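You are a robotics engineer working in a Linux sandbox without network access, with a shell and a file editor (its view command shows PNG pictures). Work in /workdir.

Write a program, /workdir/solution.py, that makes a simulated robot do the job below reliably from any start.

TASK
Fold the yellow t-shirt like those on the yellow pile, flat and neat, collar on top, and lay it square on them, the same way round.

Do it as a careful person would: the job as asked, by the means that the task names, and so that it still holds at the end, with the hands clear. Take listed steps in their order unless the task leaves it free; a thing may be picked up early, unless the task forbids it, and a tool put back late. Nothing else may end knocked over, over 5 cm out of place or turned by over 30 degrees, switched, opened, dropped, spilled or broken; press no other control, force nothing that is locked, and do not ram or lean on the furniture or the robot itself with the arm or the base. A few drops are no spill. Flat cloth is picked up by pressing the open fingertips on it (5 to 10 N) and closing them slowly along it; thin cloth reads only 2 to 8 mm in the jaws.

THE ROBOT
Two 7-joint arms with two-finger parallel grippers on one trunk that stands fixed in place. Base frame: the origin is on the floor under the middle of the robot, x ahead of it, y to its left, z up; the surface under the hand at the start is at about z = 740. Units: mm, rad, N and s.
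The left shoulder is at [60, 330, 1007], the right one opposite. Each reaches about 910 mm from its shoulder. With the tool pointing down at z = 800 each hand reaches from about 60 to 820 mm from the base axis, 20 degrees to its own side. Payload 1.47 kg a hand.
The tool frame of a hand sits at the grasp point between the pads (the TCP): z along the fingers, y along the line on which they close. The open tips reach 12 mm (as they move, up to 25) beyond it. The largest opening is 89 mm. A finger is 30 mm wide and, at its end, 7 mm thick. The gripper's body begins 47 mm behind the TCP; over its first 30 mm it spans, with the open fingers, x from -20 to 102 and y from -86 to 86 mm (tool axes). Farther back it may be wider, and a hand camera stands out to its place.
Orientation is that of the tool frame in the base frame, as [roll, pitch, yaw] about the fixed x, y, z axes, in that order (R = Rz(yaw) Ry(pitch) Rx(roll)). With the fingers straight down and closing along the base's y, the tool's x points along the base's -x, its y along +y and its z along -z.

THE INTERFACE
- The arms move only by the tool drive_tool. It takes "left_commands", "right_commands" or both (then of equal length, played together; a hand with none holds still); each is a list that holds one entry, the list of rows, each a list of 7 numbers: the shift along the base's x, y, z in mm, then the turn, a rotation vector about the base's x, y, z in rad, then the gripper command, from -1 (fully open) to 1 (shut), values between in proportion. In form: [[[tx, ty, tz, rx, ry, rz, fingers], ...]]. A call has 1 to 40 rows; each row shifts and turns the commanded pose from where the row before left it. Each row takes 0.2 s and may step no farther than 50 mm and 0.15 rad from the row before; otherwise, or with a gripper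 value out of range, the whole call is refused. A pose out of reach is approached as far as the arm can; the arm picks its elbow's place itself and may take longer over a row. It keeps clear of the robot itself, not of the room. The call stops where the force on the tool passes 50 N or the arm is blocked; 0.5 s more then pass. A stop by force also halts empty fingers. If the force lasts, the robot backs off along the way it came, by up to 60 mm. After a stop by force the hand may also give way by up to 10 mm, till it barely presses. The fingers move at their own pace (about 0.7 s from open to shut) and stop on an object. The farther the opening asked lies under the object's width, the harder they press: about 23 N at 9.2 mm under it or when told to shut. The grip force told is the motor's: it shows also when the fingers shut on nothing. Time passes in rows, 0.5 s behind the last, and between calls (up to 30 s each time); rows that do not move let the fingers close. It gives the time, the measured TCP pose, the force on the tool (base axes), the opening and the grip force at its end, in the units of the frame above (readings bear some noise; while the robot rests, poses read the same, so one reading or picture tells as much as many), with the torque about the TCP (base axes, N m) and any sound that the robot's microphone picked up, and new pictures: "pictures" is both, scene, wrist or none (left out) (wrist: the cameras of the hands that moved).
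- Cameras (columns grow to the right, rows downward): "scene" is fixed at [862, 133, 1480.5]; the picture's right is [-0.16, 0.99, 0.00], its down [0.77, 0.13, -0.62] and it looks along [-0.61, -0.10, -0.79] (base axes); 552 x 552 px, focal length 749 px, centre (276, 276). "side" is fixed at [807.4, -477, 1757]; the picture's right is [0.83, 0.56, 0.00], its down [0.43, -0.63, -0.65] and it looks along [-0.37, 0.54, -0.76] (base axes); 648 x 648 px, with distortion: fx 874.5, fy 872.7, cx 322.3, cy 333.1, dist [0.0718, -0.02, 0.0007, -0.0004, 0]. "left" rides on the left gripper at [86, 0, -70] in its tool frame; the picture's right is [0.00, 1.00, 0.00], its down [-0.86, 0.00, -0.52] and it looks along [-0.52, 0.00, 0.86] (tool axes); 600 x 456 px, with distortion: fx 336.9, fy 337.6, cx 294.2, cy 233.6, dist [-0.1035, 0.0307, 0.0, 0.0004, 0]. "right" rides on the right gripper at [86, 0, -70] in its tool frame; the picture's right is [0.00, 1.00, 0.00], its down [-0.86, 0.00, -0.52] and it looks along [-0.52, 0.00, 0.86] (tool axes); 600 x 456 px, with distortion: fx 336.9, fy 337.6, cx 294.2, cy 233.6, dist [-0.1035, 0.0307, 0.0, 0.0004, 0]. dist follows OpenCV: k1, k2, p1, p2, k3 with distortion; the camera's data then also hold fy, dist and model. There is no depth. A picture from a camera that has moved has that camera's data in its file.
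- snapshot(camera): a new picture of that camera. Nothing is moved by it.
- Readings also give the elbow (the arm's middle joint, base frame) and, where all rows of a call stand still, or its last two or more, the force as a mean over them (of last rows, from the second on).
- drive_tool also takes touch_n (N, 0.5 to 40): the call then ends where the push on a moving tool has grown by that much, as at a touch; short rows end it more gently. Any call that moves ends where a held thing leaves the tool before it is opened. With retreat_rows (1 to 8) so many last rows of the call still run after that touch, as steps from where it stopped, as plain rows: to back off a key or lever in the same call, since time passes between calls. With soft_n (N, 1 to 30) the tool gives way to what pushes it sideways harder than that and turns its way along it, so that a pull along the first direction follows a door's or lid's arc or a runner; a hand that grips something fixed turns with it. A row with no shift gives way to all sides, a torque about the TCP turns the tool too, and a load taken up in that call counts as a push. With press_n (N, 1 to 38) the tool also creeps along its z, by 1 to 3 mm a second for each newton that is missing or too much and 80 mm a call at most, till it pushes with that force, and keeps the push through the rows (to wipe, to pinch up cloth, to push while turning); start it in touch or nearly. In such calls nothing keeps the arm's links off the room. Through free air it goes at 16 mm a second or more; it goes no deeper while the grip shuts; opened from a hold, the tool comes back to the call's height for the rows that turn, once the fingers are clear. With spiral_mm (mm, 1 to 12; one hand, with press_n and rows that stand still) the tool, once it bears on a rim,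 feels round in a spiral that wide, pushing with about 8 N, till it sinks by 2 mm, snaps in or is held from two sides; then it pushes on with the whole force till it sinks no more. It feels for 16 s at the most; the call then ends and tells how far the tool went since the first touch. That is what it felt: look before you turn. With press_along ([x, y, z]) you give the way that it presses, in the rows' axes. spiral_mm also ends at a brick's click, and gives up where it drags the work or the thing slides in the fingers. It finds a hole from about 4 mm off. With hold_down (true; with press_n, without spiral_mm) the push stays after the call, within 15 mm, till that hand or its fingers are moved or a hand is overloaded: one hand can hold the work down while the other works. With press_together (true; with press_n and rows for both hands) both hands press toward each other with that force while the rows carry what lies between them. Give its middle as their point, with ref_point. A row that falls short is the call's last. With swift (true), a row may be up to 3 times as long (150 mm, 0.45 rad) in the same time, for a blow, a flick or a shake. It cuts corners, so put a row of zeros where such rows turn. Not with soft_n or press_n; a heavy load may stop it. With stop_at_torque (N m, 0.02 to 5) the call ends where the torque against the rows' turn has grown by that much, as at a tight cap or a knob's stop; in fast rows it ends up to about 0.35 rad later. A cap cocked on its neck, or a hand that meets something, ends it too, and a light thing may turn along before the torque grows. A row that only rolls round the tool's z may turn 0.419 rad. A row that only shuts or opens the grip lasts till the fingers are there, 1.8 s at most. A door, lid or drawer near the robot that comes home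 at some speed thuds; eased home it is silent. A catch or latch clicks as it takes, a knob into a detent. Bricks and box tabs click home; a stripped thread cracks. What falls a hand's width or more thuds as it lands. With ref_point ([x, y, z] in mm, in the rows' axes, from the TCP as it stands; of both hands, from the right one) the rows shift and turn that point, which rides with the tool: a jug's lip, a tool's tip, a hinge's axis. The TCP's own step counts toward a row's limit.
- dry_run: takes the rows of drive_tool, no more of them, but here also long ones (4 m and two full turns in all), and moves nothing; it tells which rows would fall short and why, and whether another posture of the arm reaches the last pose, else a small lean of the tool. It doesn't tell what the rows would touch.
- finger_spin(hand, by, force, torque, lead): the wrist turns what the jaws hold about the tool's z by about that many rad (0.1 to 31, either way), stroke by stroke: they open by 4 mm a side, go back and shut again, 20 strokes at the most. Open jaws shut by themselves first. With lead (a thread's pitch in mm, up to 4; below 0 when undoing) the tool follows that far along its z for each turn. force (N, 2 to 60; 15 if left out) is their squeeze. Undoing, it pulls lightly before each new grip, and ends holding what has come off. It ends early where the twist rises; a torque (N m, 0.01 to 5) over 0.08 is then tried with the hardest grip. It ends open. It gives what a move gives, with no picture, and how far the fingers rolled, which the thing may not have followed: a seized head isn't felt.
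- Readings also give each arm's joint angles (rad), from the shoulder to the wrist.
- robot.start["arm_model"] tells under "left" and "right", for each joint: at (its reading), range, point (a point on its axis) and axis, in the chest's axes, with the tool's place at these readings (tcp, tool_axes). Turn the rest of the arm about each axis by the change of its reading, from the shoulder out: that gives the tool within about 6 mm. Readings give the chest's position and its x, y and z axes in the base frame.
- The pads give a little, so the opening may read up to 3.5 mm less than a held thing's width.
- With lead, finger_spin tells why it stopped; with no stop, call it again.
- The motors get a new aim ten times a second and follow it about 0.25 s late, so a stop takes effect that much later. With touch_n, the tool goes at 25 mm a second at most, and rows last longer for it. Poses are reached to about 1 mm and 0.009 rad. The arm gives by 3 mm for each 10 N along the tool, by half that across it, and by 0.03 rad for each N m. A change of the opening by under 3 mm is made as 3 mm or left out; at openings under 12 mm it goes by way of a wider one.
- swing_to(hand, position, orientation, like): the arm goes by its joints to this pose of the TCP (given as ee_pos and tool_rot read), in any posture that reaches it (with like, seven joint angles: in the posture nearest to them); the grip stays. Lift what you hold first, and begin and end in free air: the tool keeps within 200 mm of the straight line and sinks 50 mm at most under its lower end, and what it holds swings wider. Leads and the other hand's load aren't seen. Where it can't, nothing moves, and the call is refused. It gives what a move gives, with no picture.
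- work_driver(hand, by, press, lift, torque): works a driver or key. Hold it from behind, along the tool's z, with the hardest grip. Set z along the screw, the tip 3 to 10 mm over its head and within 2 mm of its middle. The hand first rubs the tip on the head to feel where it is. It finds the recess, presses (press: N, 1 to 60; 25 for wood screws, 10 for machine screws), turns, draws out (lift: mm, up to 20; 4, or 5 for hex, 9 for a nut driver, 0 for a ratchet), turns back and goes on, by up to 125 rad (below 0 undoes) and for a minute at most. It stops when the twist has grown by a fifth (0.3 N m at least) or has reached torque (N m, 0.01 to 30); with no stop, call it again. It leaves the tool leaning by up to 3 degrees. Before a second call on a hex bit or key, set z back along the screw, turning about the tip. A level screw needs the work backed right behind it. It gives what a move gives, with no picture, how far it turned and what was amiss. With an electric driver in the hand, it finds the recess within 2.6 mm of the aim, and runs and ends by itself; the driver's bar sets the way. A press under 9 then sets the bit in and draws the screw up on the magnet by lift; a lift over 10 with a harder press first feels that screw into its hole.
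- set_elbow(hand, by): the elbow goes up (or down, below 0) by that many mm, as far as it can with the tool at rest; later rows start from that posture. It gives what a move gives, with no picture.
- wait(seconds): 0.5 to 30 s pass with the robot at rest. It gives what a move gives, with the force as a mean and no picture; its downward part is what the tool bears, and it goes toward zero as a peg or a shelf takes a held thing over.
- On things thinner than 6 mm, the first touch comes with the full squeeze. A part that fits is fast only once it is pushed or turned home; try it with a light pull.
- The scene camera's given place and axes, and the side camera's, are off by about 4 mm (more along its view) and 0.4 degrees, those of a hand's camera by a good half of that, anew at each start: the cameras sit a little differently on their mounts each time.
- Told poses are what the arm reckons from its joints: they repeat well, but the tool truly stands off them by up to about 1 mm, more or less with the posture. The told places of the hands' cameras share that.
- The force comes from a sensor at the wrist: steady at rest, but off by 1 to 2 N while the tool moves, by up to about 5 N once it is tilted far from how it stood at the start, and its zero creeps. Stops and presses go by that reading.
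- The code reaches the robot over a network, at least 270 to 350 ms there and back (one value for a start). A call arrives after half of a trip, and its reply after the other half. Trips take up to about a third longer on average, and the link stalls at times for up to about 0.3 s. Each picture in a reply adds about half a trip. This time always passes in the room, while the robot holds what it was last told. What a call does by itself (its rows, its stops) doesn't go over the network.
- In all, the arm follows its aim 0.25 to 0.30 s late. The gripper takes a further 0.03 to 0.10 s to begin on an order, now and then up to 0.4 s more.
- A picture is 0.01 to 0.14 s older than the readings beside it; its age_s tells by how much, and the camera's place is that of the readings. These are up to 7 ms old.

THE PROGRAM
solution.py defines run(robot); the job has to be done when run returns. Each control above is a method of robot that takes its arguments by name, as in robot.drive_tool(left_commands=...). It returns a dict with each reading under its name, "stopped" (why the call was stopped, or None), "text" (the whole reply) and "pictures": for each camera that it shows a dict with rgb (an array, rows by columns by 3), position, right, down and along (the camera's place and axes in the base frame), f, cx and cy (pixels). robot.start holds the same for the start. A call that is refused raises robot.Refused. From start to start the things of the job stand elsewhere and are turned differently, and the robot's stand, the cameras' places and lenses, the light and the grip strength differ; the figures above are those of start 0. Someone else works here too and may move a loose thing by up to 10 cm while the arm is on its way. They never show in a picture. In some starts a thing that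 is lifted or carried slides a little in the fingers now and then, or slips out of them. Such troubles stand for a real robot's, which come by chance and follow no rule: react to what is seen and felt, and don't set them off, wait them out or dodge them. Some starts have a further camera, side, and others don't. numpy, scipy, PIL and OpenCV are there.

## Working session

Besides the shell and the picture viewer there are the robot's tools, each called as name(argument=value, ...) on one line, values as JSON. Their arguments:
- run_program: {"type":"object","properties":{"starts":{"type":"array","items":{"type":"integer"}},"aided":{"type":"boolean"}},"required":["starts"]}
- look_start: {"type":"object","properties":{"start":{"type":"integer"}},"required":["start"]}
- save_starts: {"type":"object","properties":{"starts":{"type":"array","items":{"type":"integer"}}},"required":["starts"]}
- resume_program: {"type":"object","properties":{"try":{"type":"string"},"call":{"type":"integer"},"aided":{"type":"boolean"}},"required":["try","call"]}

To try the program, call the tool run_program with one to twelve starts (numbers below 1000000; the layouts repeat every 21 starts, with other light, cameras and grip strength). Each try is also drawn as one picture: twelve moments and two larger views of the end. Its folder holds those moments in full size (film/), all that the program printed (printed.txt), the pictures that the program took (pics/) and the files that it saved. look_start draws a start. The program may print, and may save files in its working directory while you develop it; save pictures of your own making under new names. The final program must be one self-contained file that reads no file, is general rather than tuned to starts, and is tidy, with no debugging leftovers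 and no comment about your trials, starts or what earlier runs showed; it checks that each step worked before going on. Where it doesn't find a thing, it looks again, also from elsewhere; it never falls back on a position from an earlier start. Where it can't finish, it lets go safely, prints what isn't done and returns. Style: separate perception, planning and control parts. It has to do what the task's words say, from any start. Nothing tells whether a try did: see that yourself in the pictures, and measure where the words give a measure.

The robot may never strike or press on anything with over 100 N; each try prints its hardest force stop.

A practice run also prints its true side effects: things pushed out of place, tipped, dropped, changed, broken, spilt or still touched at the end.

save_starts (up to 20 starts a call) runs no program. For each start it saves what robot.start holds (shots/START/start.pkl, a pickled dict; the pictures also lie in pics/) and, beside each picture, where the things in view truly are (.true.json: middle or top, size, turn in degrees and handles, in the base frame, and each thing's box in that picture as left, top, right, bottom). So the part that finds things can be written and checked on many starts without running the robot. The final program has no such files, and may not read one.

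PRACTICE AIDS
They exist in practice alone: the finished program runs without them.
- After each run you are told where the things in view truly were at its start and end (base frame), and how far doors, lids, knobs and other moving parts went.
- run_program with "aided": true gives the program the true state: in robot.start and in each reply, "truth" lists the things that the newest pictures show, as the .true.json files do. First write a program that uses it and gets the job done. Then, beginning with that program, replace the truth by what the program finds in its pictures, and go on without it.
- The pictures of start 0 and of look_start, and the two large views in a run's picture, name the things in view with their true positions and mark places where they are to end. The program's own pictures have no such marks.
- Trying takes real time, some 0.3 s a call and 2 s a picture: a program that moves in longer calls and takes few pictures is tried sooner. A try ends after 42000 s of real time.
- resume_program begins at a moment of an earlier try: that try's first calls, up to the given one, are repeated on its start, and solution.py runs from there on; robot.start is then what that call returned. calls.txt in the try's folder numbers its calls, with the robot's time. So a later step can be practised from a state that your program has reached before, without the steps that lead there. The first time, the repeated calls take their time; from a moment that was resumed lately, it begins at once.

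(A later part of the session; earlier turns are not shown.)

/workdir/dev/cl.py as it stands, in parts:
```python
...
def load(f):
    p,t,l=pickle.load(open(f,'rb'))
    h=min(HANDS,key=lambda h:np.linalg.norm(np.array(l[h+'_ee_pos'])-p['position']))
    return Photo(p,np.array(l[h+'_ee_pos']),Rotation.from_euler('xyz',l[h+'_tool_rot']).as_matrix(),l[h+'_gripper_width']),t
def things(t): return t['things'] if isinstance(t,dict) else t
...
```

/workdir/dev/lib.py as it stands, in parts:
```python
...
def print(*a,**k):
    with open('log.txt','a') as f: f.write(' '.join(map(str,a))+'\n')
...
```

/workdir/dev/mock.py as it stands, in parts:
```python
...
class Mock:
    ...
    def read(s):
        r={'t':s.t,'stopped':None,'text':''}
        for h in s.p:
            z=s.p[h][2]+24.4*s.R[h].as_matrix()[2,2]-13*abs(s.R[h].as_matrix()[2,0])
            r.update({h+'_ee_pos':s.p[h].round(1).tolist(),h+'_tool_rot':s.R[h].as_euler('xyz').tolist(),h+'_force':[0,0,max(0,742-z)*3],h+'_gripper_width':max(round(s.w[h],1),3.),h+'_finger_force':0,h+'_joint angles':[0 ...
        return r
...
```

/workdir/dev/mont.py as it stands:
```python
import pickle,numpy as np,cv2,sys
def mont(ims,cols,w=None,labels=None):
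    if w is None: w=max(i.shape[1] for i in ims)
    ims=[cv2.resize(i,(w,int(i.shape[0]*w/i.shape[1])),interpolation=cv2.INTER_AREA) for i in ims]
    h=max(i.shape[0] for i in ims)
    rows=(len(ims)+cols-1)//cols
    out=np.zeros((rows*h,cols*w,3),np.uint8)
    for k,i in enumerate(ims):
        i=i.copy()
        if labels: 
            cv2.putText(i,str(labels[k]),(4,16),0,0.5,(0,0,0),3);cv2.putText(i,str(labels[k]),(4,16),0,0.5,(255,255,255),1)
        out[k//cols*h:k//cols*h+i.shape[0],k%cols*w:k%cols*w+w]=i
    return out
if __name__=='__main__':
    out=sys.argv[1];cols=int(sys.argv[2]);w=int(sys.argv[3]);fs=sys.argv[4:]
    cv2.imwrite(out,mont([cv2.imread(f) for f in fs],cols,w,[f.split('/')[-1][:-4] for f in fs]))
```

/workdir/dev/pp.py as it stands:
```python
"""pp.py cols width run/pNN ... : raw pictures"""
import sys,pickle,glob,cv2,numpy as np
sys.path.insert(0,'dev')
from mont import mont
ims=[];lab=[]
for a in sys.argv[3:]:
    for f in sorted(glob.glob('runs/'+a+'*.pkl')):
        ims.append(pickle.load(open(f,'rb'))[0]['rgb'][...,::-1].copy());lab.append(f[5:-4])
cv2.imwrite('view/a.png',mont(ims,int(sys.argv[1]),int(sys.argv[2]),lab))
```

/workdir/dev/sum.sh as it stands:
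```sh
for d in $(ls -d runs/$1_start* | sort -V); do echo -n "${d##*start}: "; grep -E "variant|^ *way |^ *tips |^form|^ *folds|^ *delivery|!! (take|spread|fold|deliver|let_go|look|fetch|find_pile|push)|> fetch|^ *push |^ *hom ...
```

View /workdir/view/a.png

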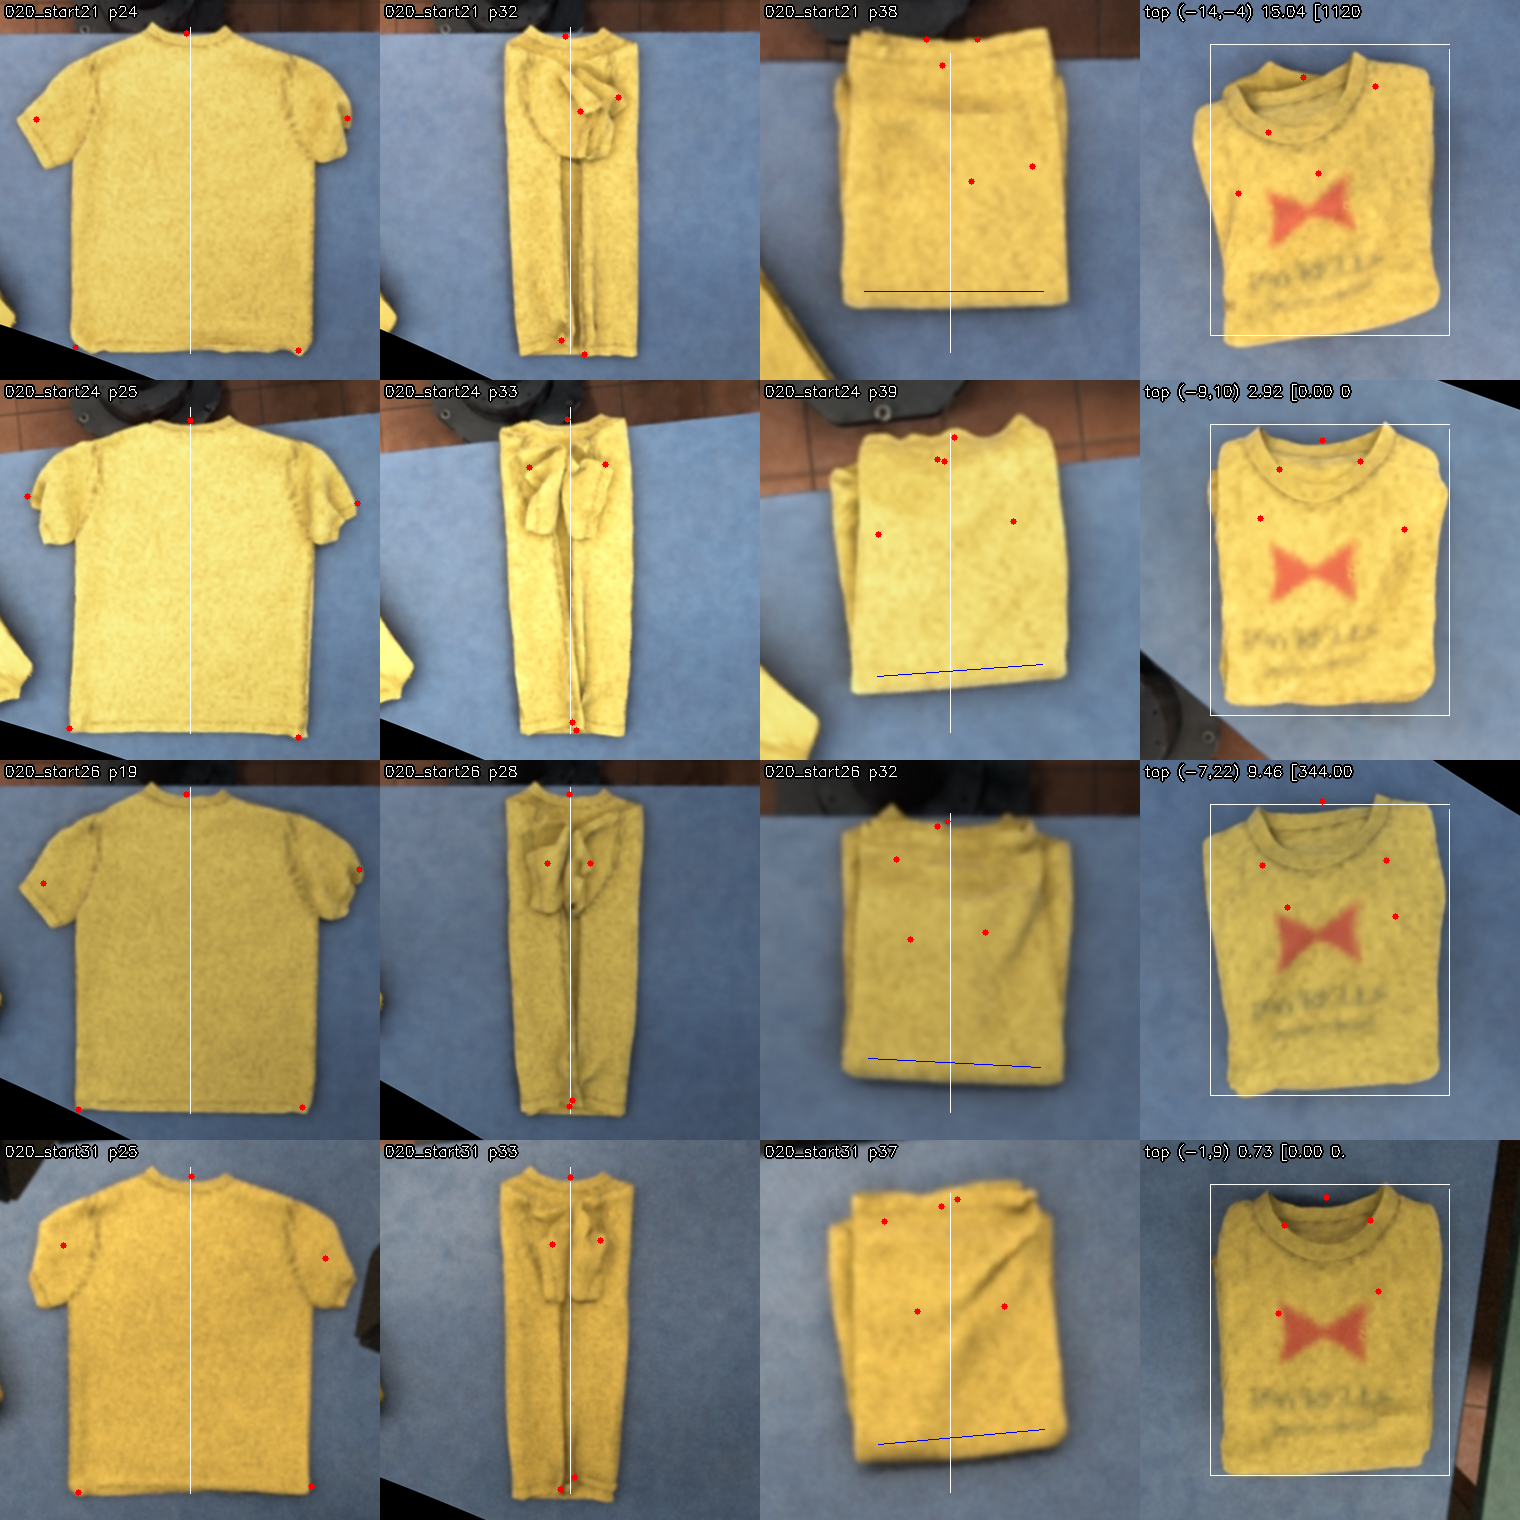

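```bash
cd /workdir; for s in 020_start21 020_start24 020_start26 020_start31; do echo == $s; awk '/> deliver/{f=1} f{print} /top \(/{if(f)exit}' runs/$s/log.txt | cut -c1-250 | head -40; done
```

```text
== 020_start21
> deliver Form
  delivery 1.12
  > take {l:P[(550,203) h0 yaw91 lean0.20@-89] r:P[(550,65) h0 yaw-74 lean0.00@0]} 44.00 20.00
    #166 drive16 t=410.7/2083 l:[520.9 214.9 936.3]F[ 0.3 -0.2 -0.5]w44.5 J[0.8 0.2 1.  1.6] ey328 r:[527.1  47.5 934.3]F[-0.2  0.2 -0.4]w44.1 J[ 0.4 -0.2  1.2  2.1] ey-246  
    #167 drive2 t=412.8/2085 l:[550.  209.  876.4]F[ 0.3 -0.8 -0.6]w44.5 J[0.7 0.  0.8 1.7] ey356 r:[549.9  64.4 876. ]F[-0.2  0.1 -0.2]w44.1 J[ 0.4 -0.3  1.1  2.1] ey-227  
    #168 snap p39_left open=0.25
    #169 snap p40_right open=0.25
    #170 drive2 t=415.3/2089 l:[549.2 207.2 831.4]F[ 0.4 -0.1 -0.6]w44.5 J[ 0.7 -0.   0.7  1.8] ey364 r:[550.2  65.8 828.8]F[-0.3  0.1  0. ]w44.1 J[ 0.3 -0.3  1.   2.1] ey-220  
    #171 drive5 t=418.0/2105 l:[550.  208.4 786.2]F[ 0.4  0.2 -0.3]w44.5 J[ 0.6 -0.1  0.6  1.8] ey374 r:[551.1  65.2 784.9]F[-0.2  0.1  0.1]w44.1 J[ 0.4 -0.3  0.9  2.2] ey-217  
    #172 drive12 t=423.3/2238 l:[550.5 207.9 772.1]F[-0.4 -0.5  5.9]w8.0 J[ 0.6 -0.1  0.6  1.8] ey376 r:[551.5  66.1 772.6]F[-1.1 -0.2  6.1]w7.2 J[ 0.3 -0.3  0.9  2.2] ey-214  
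  #173 drive23 t=428.9/2398 l:[ 682.2   65.4 1012.9]F[ 1.2 -1.7 -1.3]w7.6 J[ 0.7 -0.2  1.1  2.4] ey319 r:[ 750.3  -62.5 1013. ]F[-0.9  1.2 -0.4]w6.8 J[ 0.5 -0.3  0.8  1.2] ey-300  
  > pile_moved
    #174 snap p41_left open=0.09
    #175 snap p42_right open=0.09
    piles [(3,2)]
  < pile_moved False
  #176 drive21 t=436.0/2558 l:[527.7 -39.2 835.3]F[ 1.1 -0.6 -0.3]w7.2 J[ 0.8 -0.1  1.1  2.4] ey309 r:[ 589.4 -166.7  830.7]F[-0.3  0.9  0.2]w6.8 J[ 0.6 -0.1  0.4  1. ] ey-351  
  #177 drive3 t=437.5/2592 l:[513.4 -48.1 833.2]F[ 0.6 -0.2  0.2]w34.4 J[ 0.8 -0.1  1.   2.5] ey309 r:[ 575.4 -177.2  830.9]F[-0.2  0.1 -0.2]w33.6 J[ 0.6 -0.1  0.4  1. ] ey-352  
  #178 drive6 t=439.6/2621 l:[487.  -64.  943.5]F[0.1 0.3 0.2]w34.4 J[0.9 0.  1.2 2.5] ey309 r:[ 548.6 -194.2  941.3]F[-0.5  0.1 -0.7]w33.6 J[0.8 0.3 0.7 0.8] ey-317  
< deliver True
> lies_on_pile
  #179 drive14 t=443.3/2624 l:[ 357.1  329.2 1145.4]F[ 0.1  0.1 -0.3]w88.3 J[ 0.3  0.2  1.6 -0.2] ey251 r:[ 563.7  -92.5 1085.7]F[-0.6  0.3 -0.4]w88.7 J[ 0.9 -0.   1.   0. ] ey-307  
  #180 drive1 t=444.5/2625 r:[ 563.6  -92.4 1085.8]F[ 0.  -0.1 -0.2]w88.7 J[0.9 0.  1.  0. ] ey-307  
  #181 snap p43_right open=0.26
  top (-14,-4) 15.04 [1120.00 508.00 164.00 0.00]
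== 020_start24
> deliver Form
  delivery 1.33
  > take {l:P[(576,152) h0 yaw88 lean0.20@-92] r:P[(572,25) h0 yaw-77 lean0.00@0]} 44.00 20.00
    #182 drive15 t=454.3/2975 l:[547.8 164.6 937.6]F[-0.3 -0.2 -0.7]w43.5 J[ 1.1 -0.1  1.   1.9] ey372 r:[548.5   6.8 934.8]F[ 0.  -0.8 -0.1]w44.5 J[ 0.8 -0.4  1.2  2.2] ey-291  
    #183 drive2 t=456.3/2976 l:[576.6 158.1 876.8]F[-0.5  0.1 -0.9]w43.5 J[ 0.9 -0.3  0.9  2. ] ey386 r:[572.   25.1 874.6]F[-0.1 -0.4  0.1]w44.5 J[ 0.7 -0.5  1.1  2.2] ey-273  
    #184 snap p40_left open=0.24
    #185 snap p41_right open=0.24
    #186 drive2 t=458.6/2980 l:[576.  156.6 830.9]F[-0.3  0.  -0.8]w43.5 J[ 0.9 -0.3  0.8  2. ] ey392 r:[572.3  25.2 829. ]F[ 0.  -0.7  0. ]w44.5 J[ 0.7 -0.5  1.1  2.3] ey-273  
    #187 drive5 t=461.2/2993 l:[576.4 156.9 786.2]F[-0.4  0.  -0.2]w43.5 J[ 0.8 -0.4  0.7  2.1] ey392 r:[572.6  24.5 784.8]F[ 0.2 -0.6  0.3]w44.5 J[ 0.6 -0.6  1.   2.3] ey-268  
    #188 drive12 t=470.2/3266 l:[578.1 156.4 771.4]F[-0.5 -0.3  6.1]w7.2 J[ 0.8 -0.4  0.6  2.1] ey390 r:[573.1  25.5 772.7]F[-0.5 -1.   5.9]w8.4 J[ 0.6 -0.6  0.9  2.3] ey-266  
  #189 drive23 t=475.7/3436 l:[ 642.1   -7.9 1013.4]F[ 0.9 -1.4 -0.7]w6.8 J[ 0.9 -0.5  1.1  2.4] ey317 r:[ 722.4 -121.8 1012.2]F[-2.6  0.2  1.3]w7.6 J[ 1.  -0.3  1.   1. ] ey-389  
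  > pile_moved
    #190 snap p42_left open=0.08
    #191 snap p43_right open=0.08
    piles []
  < pile_moved False
  #192 drive21 t=481.7/3647 l:[ 504.1 -133.4  833.5]F[ 0.4 -0.4 -0.6]w6.5 J[ 0.9 -0.3  1.1  2.8] ey271 r:[ 570.8 -249.2  830.3]F[-1.7 -0.2  1.7]w7.6 J[ 1.2 -0.4  0.4  0.8] ey-489  
  swivel -152.29
  #193 set_e0 t=483.6/3753 r:[ 571.3 -249.5  830.2]F[-1.3 -0.3  1.7]w7.6 J[0.7 0.6 0.4 0.1] ey-381  right hand out of reach, approached as far as the arm can: row 1
  swivel -44.61
  #194 drive3 t=485.8/3813 l:[ 491.  -144.5  832.2]F[-0.2 -0.3 -0.9]w33.6 J[ 0.9 -0.3  1.1  2.8] ey266 r:[ 560.  -259.5  831.6]F[-1.4 -0.9  1.4]w33.6 J[0.8 0.6 0.4 0.1] ey-379  
  #195 drive7 t=488.8/3857 l:[ 467.9 -164.8  943. ]F[-0.2 -0.4 -1. ]w33.6 J[ 1.  -0.2  1.2  2.9] ey259 r:[ 534.7 -280.4  941. ]F[-1.5 -0.5  1.6]w33.6 J[0.8 0.7 0.8 0.1] ey-311  
< deliver True
> lies_on_pile
  #196 drive15 t=492.6/3861 l:[ 356.9  330.  1145.3]F[-0.3  0.4 -1.3]w88.7 J[ 2.5 -0.7  2.   0.9] ey582 r:[ 534.8 -164.  1084.7]F[-0.7 -0.8  0.9]w88.7 J[ 0.9  0.3  1.  -0.2] ey-262  
  #197 swing0 t=496.1/3864 l:[ 357.1  329.5 1145.9]F[-0.1  0.2 -0.4]w88.7 J[ 0.4  0.3  1.7 -0.4] ey199  
  #198 drive1 t=497.1/3865 r:[ 535.1 -164.1 1085.3]F[-0.9 -0.2  1.2]w88.7 J[ 0.9  0.3  1.  -0.2] ey-262  
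  #199 snap p44_right open=0.25
  top (-9,10) 2.92 [0.00 0.00 0.00 0.00]
== 020_start26
> deliver Form
  delivery 1.25
  > take {l:P[(522,159) h0 yaw-92 lean0.50@-92] r:P[(515,27) h0 yaw-92 lean0.20@88]} 44.00 20.00
    #137 drive12 t=323.3/1742 l:[493.2 181.4 937.4]F[-0.2  1.   0. ]w44.0 J[-0.2  0.6  1.  -1.8] ey327 r:[490.9   4.3 936.6]F[-0.5  0.2 -0.7]w43.6 J[1.8 0.8 1.2 1.7] ey-149  
    #138 swing0 t=324.7/1743 r:[492.    3.1 936.4]F[-0.3  0.  -0.8]w43.6 J[1.6 1.1 1.3 1.6] ey-106  
    swivel 181.90
    #139 set_e0 t=326.5/1745 r:[492.1   2.6 936.7]F[-0.1 -0.4 -0.9]w43.6 J[2.3 0.4 1.  1.9] ey-227  right hand out of reach, approached as far as the arm can: row 1
    swivel 51.90
    #140 drive2 t=327.9/1746 l:[522.5 170.8 877.7]F[-0.1  1.   0.1]w44.0 J[-0.2  0.7  0.9 -1.9] ey306 r:[514.7  21.8 876.1]F[-0.4 -0.2 -0.8]w43.6 J[2.4 0.6 0.9 1.8] ey-182  
    #141 snap p33_left open=0.25
    #142 snap p34_right open=0.25
    #143 drive2 t=330.1/1749 l:[522.1 170.5 832.8]F[0.4 0.9 0.4]w44.0 J[-0.2  0.8  0.8 -2. ] ey298 r:[515.1  21.9 831.9]F[-0.4 -0.4 -0.6]w43.6 J[2.4 0.7 0.8 1.7] ey-165  
    #144 drive5 t=332.8/1761 l:[521.5 170.6 787.9]F[0.1 1.1 0. ]w44.0 J[-0.2  0.9  0.7 -2.1] ey289 r:[514.8  21.9 786.3]F[ 0.3 -0.2 -0.3]w43.6 J[2.5 0.8 0.8 1.7] ey-151  
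    #145 drive12 t=341.4/1996 l:[522.8 170.2 772.4]F[-0.7  1.5  5.9]w6.4 J[-0.1  0.9  0.7 -2.2] ey287 r:[516.3  23.2 772. ]F[0.6 0.6 6.2]w7.2 J[2.5 0.8 0.7 1.6] ey-144  
  #146 drive26 t=348.3/2147 l:[ 642.6 -124.8 1022.9]F[-0.1  0.9 -0.5]w4.4 J[-0.1  0.7  0.8 -0.7] ey214 r:[ 725.8 -246.2 1019.6]F[-0.6  0.5 -0.6]w6.8 J[2.4 0.7 1.3 0.6] ey-255  
  > pile_moved
    #147 snap p35_left open=0.08
    #148 snap p36_right open=0.08
    piles [(4,2)]
  < pile_moved False
  #149 drive21 t=355.2/2315 l:[ 487.5 -254.1  833.9]F[0.2 0.9 0. ]w4.4 J[ 0.1  1.   0.5 -0.8] ey152 r:[ 568.8 -378.3  830.9]F[-0.5  0.9 -0.9]w6.8 J[2.3 0.8 0.8 0.1] ey-282  
  #150 drive3 t=356.7/2353 l:[ 473.3 -265.2  834.2]F[0.3 1.3 0. ]w33.5 J[ 0.1  1.   0.5 -0.8] ey148 r:[ 555.3 -388.1  832.8]F[ 0.   0.1 -0.9]w33.5 J[2.4 0.8 0.8 0.1] ey-293  
  #151 drive6 t=358.9/2379 l:[ 449.8 -283.8  943.7]F[ 0.1  1.  -0.2]w33.5 J[-0.   0.8  0.6 -0.5] ey164 r:[ 531.6 -408.2  942. ]F[ 0.1  0.4 -0.5]w34.0 J[2.1 0.4 0.9 0.4] ey-343  
< deliver True
> lies_on_pile
  #152 drive15 t=363.7/2383 l:[ 358.3  329.4 1145.6]F[-0.1  1.  -0.2]w88.8 J[-0.3 -0.2  1.6  0.3] ey425 r:[ 532.6 -279.2 1085. ]F[ 0.   0.3 -0.1]w88.8 J[ 2.5 -0.3  1.   0.2] ey-393  
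  #153 swing0 t=368.6/2387 r:[ 532.7 -279.2 1084.7]F[ 0.   0.3 -0.2]w88.8 J[-0.  0.  1.  0.] ey-333  
  #154 drive1 t=369.6/2388 r:[ 533.5 -278.3 1085.6]F[ 0.2  0.  -0.5]w88.8 J[-0.  0.  1.  0.] ey-333  
  #155 snap p37_right open=0.28
  top (-7,22) 9.46 [344.00 0.00 0.00 0.00]
== 020_start31
> deliver Form
  delivery 1.16
  > take {l:P[(518,181) h0 yaw90 lean0.00@0] r:P[(514,53) h0 yaw-90 lean0.20@90]} 44.00 20.00
    #154 drive15 t=394.1/2037 l:[489.7 190.1 934.1]F[-0.1 -0.3  0. ]w43.6 J[1.4 0.2 1.  1.7] ey272 r:[491.3  29.  936.7]F[-0.2  0.  -0.6]w44.4 J[0.4 0.1 0.9 2.2] ey-274  
    #155 drive2 t=395.6/2038 l:[518.5 181.4 874.5]F[-0.2 -0.9 -0.1]w43.6 J[2.  0.4 0.9 1.6] ey216 r:[513.6  47.  876.4]F[-0.2  0.1 -0.4]w44.4 J[0.3 0.  0.8 2.2] ey-257  
    #156 snap p38_left open=0.24
    #157 snap p39_right open=0.24
    #158 drive2 t=398.1/2042 l:[517.6 180.7 829. ]F[-0.1 -0.5 -0.2]w43.6 J[2.1 0.5 0.8 1.5] ey193 r:[514.3  48.5 831.3]F[-0.3  0.  -0.4]w44.4 J[0.3 0.  0.7 2.2] ey-249  
    #159 drive5 t=401.6/2073 l:[518.5 180.5 785.3]F[-0.2 -0.2  0. ]w43.6 J[2.2 0.7 0.8 1.4] ey177 r:[514.   48.2 787.2]F[-0.2  0.  -0.5]w44.4 J[0.3 0.  0.6 2.2] ey-240  
    #160 drive12 t=407.3/2210 l:[519.5 180.  772.9]F[-0.6 -0.7  5.9]w7.7 J[2.2 0.7 0.7 1.4] ey172 r:[514.7  49.  771.3]F[-1.  -0.1  6.6]w7.7 J[0.3 0.  0.6 2.2] ey-236  
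  swivel -117.63
  #161 set_e0 t=408.9/2260 l:[519.1 179.8 772.6]F[ 0.1 -0.5  6.1]w7.7 J[2.8 0.3 0.6 1.7] ey248  left hand out of reach, approached as far as the arm can: row 1
  swivel -36.88
  #162 drive28 t=415.6/2418 l:[ 634.8 -159.6 1021.8]F[ 1.9 -4.5 -1.5]w6.8 J[2.6 0.5 0.9 1.6] ey150 r:[ 661.2 -294.2 1018.3]F[-1.9  3.6  0.3]w6.8 J[0.1 0.  1.2 1.4] ey-328  
  > pile_moved
    #163 snap p40_left open=0.08
    #164 snap p41_right open=0.09
    piles [(-6,11) (4,3)]
  < pile_moved False
  #165 drive21 t=421.8/2544 l:[ 444.8 -187.7  834.5]F[ 1.2 -2.7 -0.1]w6.4 J[2.6 0.8 1.  1.9] ey121 r:[ 459.6 -322.7  831.3]F[-0.8  2.2  0.2]w6.8 J[0.1 0.1 0.5 1.3] ey-329  
  #166 drive4 t=423.4/2578 l:[ 426.8 -190.2  831.9]F[-0.4 -0.4  0. ]w33.7 J[2.6 0.8 1.  1.9] ey122 r:[ 440.9 -323.8  830.3]F[-0.2 -0.2 -0.2]w33.7 J[0.  0.1 0.4 1.3] ey-328  
  #167 drive6 t=425.6/2607 l:[ 395.9 -196.   942.2]F[-0.4 -0.4 -1. ]w33.7 J[2.6 0.6 1.1 2.1] ey155 r:[ 409.8 -329.9  940.5]F[-0.2 -0.8  0.3]w33.7 J[0.  0.1 0.9 1.3] ey-323  
< deliver True
> lies_on_pile
  #168 drive13 t=429.1/2610 l:[ 357.6  330.1 1145.8]F[ 0.  -0.3 -0.1]w88.9 J[ 2.5 -0.6  1.8  0.7] ey543 r:[ 472.  -257.7 1084.9]F[ 0.3 -0.5  0. ]w88.9 J[-0.1 -0.1  1.   0.1] ey-361  
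  #169 swing0 t=432.6/2614 l:[ 357.3  329.3 1146. ]F[ 0.  -0.2 -0.3]w88.9 J[ 0.4  0.3  1.6 -0.4] ey200  
  #170 drive1 t=433.7/2615 r:[ 472.1 -257.5 1085.1]F[-0.1 -0.8 -0.5]w88.9 J[-0.1 -0.1  1.   0.1] ey-361  
  #171 snap p42_right open=0.26
  top (-1,9) 0.73 [0.00 0.00 0.00 0.00]
```

```bash
cd /workdir; cat dev/top.py; grep -l "< deliver True" runs/*/log.txt; grep -E "TRUTH" runs/01[4-9]*/log.txt | cut -c1-220
```

```text
"""top.py run_start... : close view of the packet on the pile with truth"""
exec(open('dev/cl.py').read())
ims=[];lab=[]
for d in sys.argv[1:]:
    d='runs/'+d;T,_=world(d);txt=open(d+'/log.txt').read().split('\n')
    for i,l in enumerate(txt):
        if not re.match(r'\s*> lies_on_pile',l): continue
        f=next(x.split()[2] for x in txt[i:] if 'snap' in x);ph,t=load(f'{d}/{f}.pkl')
        j=max(k for k in range(i) if '> find_pile' in txt[k]);g=next(x.split()[2] for x in txt[j:] if 'snap' in x)
        pile=find_piles(load(f'{d}/{g}.pkl')[0],T)[0]
        s=[x for x in things(t or []) if 'school' in x['name']]
        H=PILE_HEIGHT+PACKET_HEIGHT;view=ph.top_view(H)
        bows=[b.sum()*4 for b in blobs(morphed(view.red&T.top,cv2.MORPH_CLOSE,3),300)]
        x=find_top(ph,T,pile);tops=x and (np.round(pile.local(x.origin)),round(float(np.degrees(np.angle(x.turn/pile.turn))),1))
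        print(d[5:],f,'bows',bows,tops,'over',[overhang(ph,T,pile,a) for a in (0,5,10,15)],'eye',np.round(pile.local(complex(*ph.eye[:2]))),s and s[0]['top_z'])
        rim=np.append(box(PILE_HALF),PILE_HALF)
        ims.append(draw(ph,pile,150+150j,1.3,[(pile.world(rim),(255,255,255))],h=70,dots=[complex(*q[:2]) for q in s[0]['own_corners']+[s[0]['neck']]+s[0]['corners']] if s else []));lab.append(d[5:]+' '+f[:3])
cv2.imwrite('view/a.png',mont(ims,5,380,lab))
runs/013_start7/log.txt
runs/014_start13/log.txt
runs/014_start5/log.txt
runs/016_start1/log.txt
runs/016_start17/log.txt
runs/016_start7/log.txt
runs/018_start1/log.txt
runs/018_start16/log.txt
runs/018_start7/log.txt
runs/019_start19/log.txt
runs/020_start21/log.txt
runs/020_start24/log.txt
runs/020_start26/log.txt
runs/020_start31/log.txt
runs/017_start1/log.txt:TRUTH corners (-323,296) (-484,254) (-422,104) (-264,154) own (-388,284) (-337,292) (-343,106) (-422,132) neck (-327,163) top 826.00
runs/018_start1/log.txt:TRUTH corners (77,128) (-85,116) (-65,-102) (77,-82) own (-51,83) (40,83) (47,49) (-62,47) neck (-8,117) top 821.00
runs/018_start16/log.txt:TRUTH corners (65,118) (-85,104) (-70,-99) (74,-97) own (-30,75) (22,70) (28,17) (-62,39) neck (-3,112) top 823.00
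runs/018_start7/log.txt:TRUTH corners (86,120) (-65,115) (-70,-90) (75,-88) own (-32,72) (40,91) (-44,53) (12,29) neck (1,117) top 821.00
runs/019_start19/log.txt:TRUTH corners (-54,135) (-81,-78) (73,-100) (76,136) own (-40,91) (35,65) (15,39) (-20,44) neck (19,127) top 827.00
```

```bash
cd /workdir; python dev/pp.py 4 480 021_start21/p01 021_start21/p02 021_start21/p03 021_start21/p04 020_start21/p41 020_start21/p42 020_start24/p42 020_start24/p43 020_start26/p35 020_start26/p36 020_start31/p40 020_start31/p41
```

```text
(no output)
```

View /workdir/view/a.png

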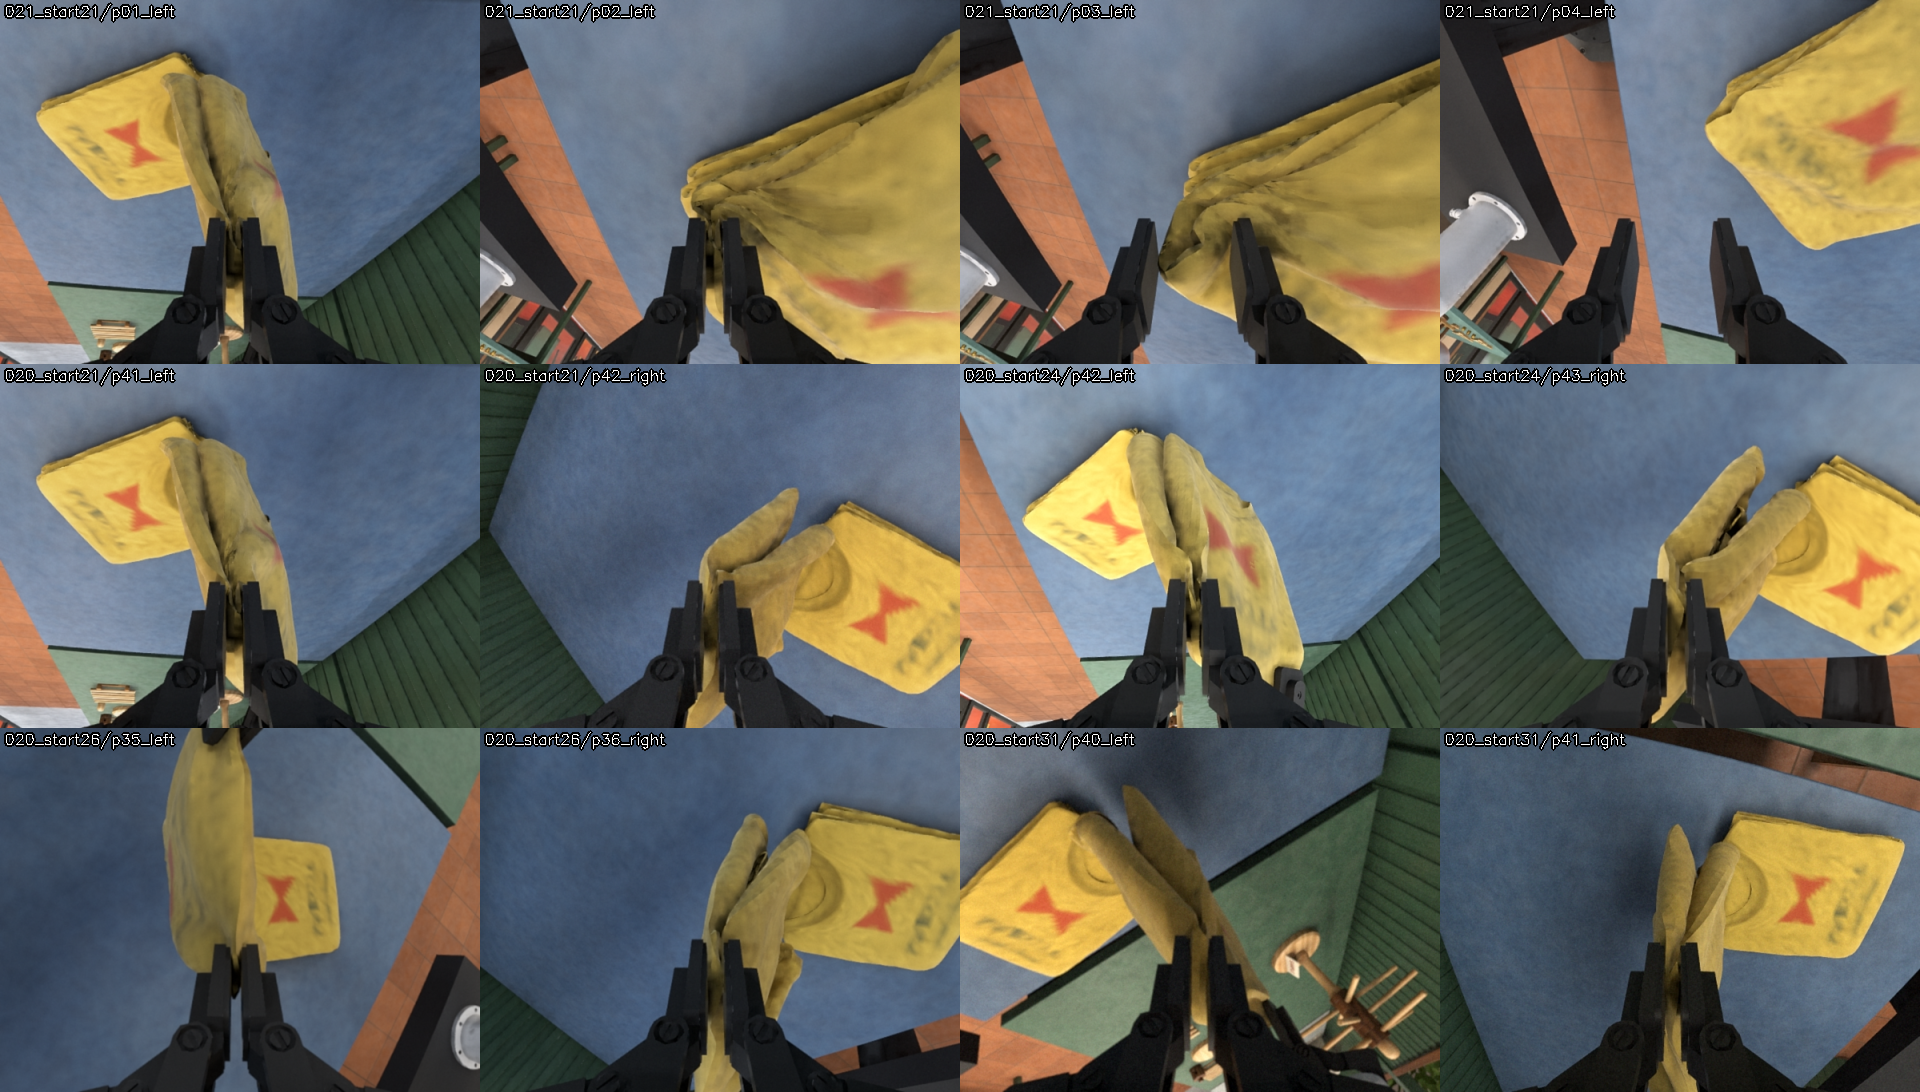

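```bash
cd /workdir; cat dev/cl.py; python - <<'E'
exec(open('dev/cl.py').read())
for f in ['020_start24/p44_right','020_start31/p42_right','020_start31/p37_left','020_start21/p43_right']:
    import glob
    g=glob.glob('runs/'+f[:-6].rstrip('_')+'*.pkl')[0]
    ph,t=load(g)
    for x in things(t):
        if 'shirt' in x['name'] or 'pile' in x['name']: print(g,x)
E
```

```text
"""shared loader for offline work on a run's looks"""
import sys,pickle,glob,time,re
sys.path.insert(0,'dev')
exec(''.join(open(f).read() for f in sorted(glob.glob('src/[a-c]_*.py'))))
from mont import mont
def note(*a): pass
def load(f):
    p,t,l=pickle.load(open(f,'rb'))
    h=min(HANDS,key=lambda h:np.linalg.norm(np.array(l[h+'_ee_pos'])-p['position']))
    return Photo(p,np.array(l[h+'_ee_pos']),Rotation.from_euler('xyz',l[h+'_tool_rot']).as_matrix(),l[h+'_gripper_width']),t
def things(t): return t['things'] if isinstance(t,dict) else t
def looks(d):
    groups=[];ind=None
    for l in open(d+'/log.txt'):
        i=len(l)-len(l.lstrip())
        if ind is not None and i<=ind: ind=None
        if re.match(r'\s*> (look|inspect|lies_on_pile)\b',l) and ind is None: groups.append([]);ind=i
        elif ind is not None and 'snap' in l: groups[-1].append(d+'/'+l.split()[2]+'.pkl')
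    return groups
def world(d):
    T=Table();pile=None
    for f in sorted(glob.glob(d+'/p0[1-5]*.pkl')):
        p=load(f)[0];T.add(p.top_view(0))
        if p.eye[2]<1230 and pile is None: pile=(find_piles(p,T)+[None])[0]
    return T,pile
def cloth(d,k,W=None):
    T,pile=W or world(d);ph=[load(f)[0] for f in looks(d)[k]]
    for p in ph: T.add(p.top_view(0))
    return Cloth(ph,T,pile),ph
def draw(ph,F,half,s,lines=(),dots=(),c0=0,h=4):
    L=c0+np.arange(-half.real,half.real,1/s)[None,:]+1j*np.arange(half.imag,-half.imag,-1/s)[:,None]
    im=cv2.remap(ph.rgb,ph.pixels(in_space(F.world(L),h)),None,cv2.INTER_CUBIC).clip(0,255).astype(np.uint8)[...,::-1].copy()
    px=lambda z:np.stack([(F.local(z)-c0+half).real*s,(-(F.local(z)-c0)+half*1).imag*s],-1).round().astype(np.int32)
    for l,col in lines: cv2.polylines(im,[px(l)],False,col,1)
    for z in dots: cv2.circle(im,tuple(map(int,px(z))),3,(0,0,255),-1)
    return im
def cached():
    out={}
    for n,(v,t,f) in pickle.load(open('/tmp/looks.pkl','rb')).items():
        c=Cloth.__new__(Cloth);c.__dict__.update(v);c.mask=np.unpackbits(v['mask'])[:MAP.size].reshape(MAP_SHAPE)>0;c.depths=depth_in(c.mask);c.tree=cKDTree(pairs(c.outline));out[n]=(c,t,f)
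    return out
def pile_at(d,k,T,default):
    """the pile as last seen before look k"""
    n=int(looks(d)[k][0].split('/')[-1][1:].split('_')[0])
    for m in range(n-1,max(n-3,0),-1):
        for f in glob.glob(f'{d}/p{m:02d}_*.pkl'):
            if 'scene' in f: continue
            ph=load(f)[0]
            if ph.eye[2]>1150:
                p=find_piles(ph,T)
                if p and abs(p[0].origin-complex(*ph.eye[:2]))<260: return p[0]
    return default
def cloth(d,k,W=None):
    T,pile=W or world(d);ph=[load(f)[0] for f in looks(d)[k]]
    for p in ph: T.add(p.top_view(0))
    return Cloth(ph,T,pile_at(d,k,T,pile)),ph
runs/020_start24/p44_right.pkl {'name': 'yellow school t-shirt', 'centre': [585.0, -147.0, 798.0], 'corners': [[713.0, -146.0, 795.0], [610.0, -17.0, 792.0], [457.0, -150.0, 800.0], [571.0, -262.0, 815.0]], 'top_z': 823.0, 'own_corners': [[623.0, -65.0, 797.0], [668.0, -109.0, 795.0], [650.0, -168.0, 809.0], [585.0, -78.0, 798.0]], 'lies_open': 0.25, 'neck': [662.0, -76.0, 783.0]}
runs/020_start24/p44_right.pkl {'name': 'folded yellow t-shirt', 'centre': [588.0, -147.0, 771.0], 'size': [189.0, 229.0, 21.0], 'yaw': -51.0, 'tilt': 0, 'foot_top_z': [761.0, 782.0]}
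runs/020_start24/p44_right.pkl {'name': 'folded yellow t-shirt', 'centre': [589.0, -155.0, 750.0], 'size': [189.0, 229.0, 21.0], 'yaw': -54.0, 'tilt': 0, 'foot_top_z': [738.0, 762.0]}
runs/020_start31/p42_right.pkl {'name': 'yellow school t-shirt', 'centre': [519.0, -246.0, 796.0], 'corners': [[643.0, -318.0, 786.0], [620.0, -157.0, 791.0], [409.0, -187.0, 797.0], [437.0, -335.0, 802.0]], 'top_z': 818.0, 'own_corners': [[603.0, -202.0, 795.0], [616.0, -267.0, 786.0], [563.0, -281.0, 791.0], [535.0, -207.0, 806.0]], 'lies_open': 0.26, 'neck': [629.0, -231.0, 783.0]}
runs/020_start31/p42_right.pkl {'name': 'folded yellow t-shirt', 'centre': [531.0, -249.0, 771.0], 'size': [189.0, 229.0, 21.0], 'yaw': -82.0, 'tilt': 0, 'foot_top_z': [761.0, 782.0]}
runs/020_start31/p42_right.pkl {'name': 'folded yellow t-shirt', 'centre': [534.0, -243.0, 750.0], 'size': [189.0, 229.0, 21.0], 'yaw': -82.0, 'tilt': 0, 'foot_top_z': [738.0, 762.0]}
runs/020_start31/p34_left.pkl {'name': 'yellow school t-shirt', 'centre': [532.0, 105.0, 748.0], 'corners': [[772.0, 137.0, 750.0], [359.0, 214.0, 749.0], [334.0, 43.0, 746.0], [751.0, 5.0, 746.0]], 'top_z': 775.0, 'own_corners': [[735.0, 87.0, 763.0], [749.0, 66.0, 765.0], [427.0, 95.0, 759.0], [430.0, 158.0, 751.0]], 'lies_open': 0.47, 'neck': [342.0, 129.0, 742.0]}
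runs/020_start31/p34_left.pkl {'name': 'folded yellow t-shirt', 'centre': [531.0, -249.0, 771.0], 'size': [189.0, 229.0, 21.0], 'yaw': -82.0, 'tilt': 0, 'foot_top_z': [761.0, 782.0]}
runs/020_start31/p34_left.pkl {'name': 'folded yellow t-shirt', 'centre': [534.0, -243.0, 750.0], 'size': [189.0, 229.0, 21.0], 'yaw': -82.0, 'tilt': 0, 'foot_top_z': [738.0, 762.0]}
runs/020_start21/p43_right.pkl {'name': 'yellow school t-shirt', 'centre': [597.0, -74.0, 798.0], 'corners': [[741.0, -87.0, 791.0], [614.0, 53.0, 797.0], [476.0, -64.0, 808.0], [587.0, -189.0, 805.0]], 'top_z': 822.0, 'own_corners': [[627.0, -4.0, 803.0], [701.0, -54.0, 786.0], [621.0, -53.0, 794.0], [575.0, -10.0, 800.0]], 'lies_open': 0.26, 'neck': [677.0, -4.0, 783.0]}
runs/020_start21/p43_right.pkl {'name': 'folded yellow t-shirt', 'centre': [617.0, -70.0, 771.0], 'size': [189.0, 229.0, 21.0], 'yaw': -59.0, 'tilt': 0, 'foot_top_z': [761.0, 782.0]}
runs/020_start21/p43_right.pkl {'name': 'folded yellow t-shirt', 'centre': [618.0, -76.0, 750.0], 'size': [189.0, 229.0, 21.0], 'yaw': -60.0, 'tilt': 0, 'foot_top_z': [738.0, 762.0]}
```

```bash
cd /workdir; bash dev/sum.sh 020 200 | tail -60; cat dev/show.py
```

```text
21: |;tips 2.4 @-90 144.8;|;push R @-61 @-61;|;hem 26.8 @-173;| @-168 430.0 {};f[0.1 inf];sh 8.8 @90;|;hem 6.2 @90;| @90 430.0 {};f[0.4 0.4];| @90 434.1 [1];f[0.4];| @90 434.6 [1, -1];f[2.3];| @90 200.0 [
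 t=478.2/2812
24: |;tips 4.2 @-8 153.4;|;tips 1.2 @-90 238.8;|;sh 11.7 @90;|;hem 11.4 @90;| @90 430.0 {};f[1.4 inf];sh 14.0 @82;| @84 430.0 {};f[1.1 0.6];| @84 431.2 [1];f[0.6];| @84 432.3 [1, -1];f[2.4];| @84 196.1 [1
 t=528.3/4134
26: |;push R @-72 @-55;|;tips 1.0 @-90 143.2;|;hem 26.1 @-173;|;sh 4.2 @90;| @90 430.0 {};f[0.2 0.2];| @90 434.0 [1];f[0.3];| @90 434.0 [1, -1];f[1.4];| @90 206.0 [1, -1];d1.2;top (-7,22) 9.4 [344.0 0.0 0
 t=398.3/2531
31: |;push R @-88 @-79;|;tips 0.4 @-90 148.4;|;hem 25.8 @-173;|;sh 4.1 @82;|;hem 2.5 @82;| @83 430.0 {};f[0.5 0.0];| @83 439.3 [1];f[0.0];| @83 440.3 [1, -1];f[1.6];| @83 206.4 [1, -1];d1.1;top (-1,9) 0.7
 t=470.2/2793
33: |;push L @-78 @-78;|;tips 2.4 @-90 145.2;|;hem 27.0 @-173;|;sh 6.7 @90;| @93 430.0 {};f[0.2 0.2];| @93 429.4 [1];f[0.1];| @93 430.2 [1, -1];f[2.3];|;> fetch arr(11,);|;!! spread ('the cloth slipped ou
 t=800.8/5932
39: |;tips 2.4 @-8 148.1;|;push R @-119 @-59;|;hem 29.6 @90;|;sh 27.0 @-8;| @-8 430.0 {};hem 7.3 @90;| @92 430.0 {};f[1.9 2.1];|;hem inf;tips 2.3 @-8 153.5;|;hem 7.4 @90;|;sh inf;hem 9.6 @90;|;sh inf;> fe
 t=882.0/6593
"""show.py cols width half names... : cached looks as top views"""
exec(open('dev/cl.py').read())
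C=pickle.load(open('/tmp/looks.pkl','rb'));cols,w,H=map(int,sys.argv[1:4]);ims=[];lab=[]
for n in sys.argv[4:]:
    v,t,f=C[n];F=Frame(v['middle'],-1j)
    im=draw(load(f[0])[0],F,H+1j*H,w/2/H,dots=[complex(*q[:2]) for q in t['own_corners']+[t['neck']]] if t else [])
    ims.append(im);lab.append(n+(f" {t['lies_open']}" if t else ''))
cv2.imwrite('view/a.png',mont(ims,cols,w,lab))
```

```bash
cd /workdir; bash dev/sum.sh 020 1500 | tail -4; grep -E "^ *(offs|flat)" runs/020_start39/log.txt; python dev/show.py 5 380 330 $(for k in 0 2 3 4 5 6 7 8 9 10 11 12; do echo 020/39/$k; done)
```

```text
33: |;push L @-78 @-78;|;tips 2.4 @-90 145.2;|;hem 27.0 @-173;|;sh 6.7 @90;| @93 430.0 {};f[0.2 0.2];| @93 429.4 [1];f[0.1];| @93 430.2 [1, -1];f[2.3];|;> fetch arr(11,);|;!! spread ('the cloth slipped out of the fingers');|;tips 1.8 @-90 177.5;|;tips 0.7 @90 254.6;|;hem 5.2 @90;| @91 430.0 {};sh 26.5 @-8;home @-79 @-78;push R @-79 @-95;home @-92 @-78;push R @-92 @-95;home @-88 @-78;push L @-88 @-95;home @-95 @-78;push R @-95 @-95;home @-89 @-78;push L @-89 @-95;
 t=800.8/5932
39: |;tips 2.4 @-8 148.1;|;push R @-119 @-59;|;hem 29.6 @90;|;sh 27.0 @-8;| @-8 430.0 {};hem 7.3 @90;| @92 430.0 {};f[1.9 2.1];|;hem inf;tips 2.3 @-8 153.5;|;hem 7.4 @90;|;sh inf;hem 9.6 @90;|;sh inf;> fetch arr(11,);|;tips 1.6 @-90 178.8;|;sh 32.5 @-15;|;hem 6.9 @90;home @-63 @-119;push R @-63 @-119;home @-120 @-119;
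 t=882.0/6593
flat 0.08 439.52 307.10 10.90 13184.00
flat 0.05 424.05 314.42 15.45 4668.00
flat 0.05 440.79 320.28 10.01 1136.00
offs 432.15 [16 12 10 8 5 3 2 -2]
flat 0.09 438.15 314.39 7.06 1284.00Traceback (most recent call last):
  File "/workdir/dev/show.py", line 5, in <module>
    v,t,f=C[n];F=Frame(v['middle'],-1j)
          ~^^^
KeyError: '020/39/0'
```

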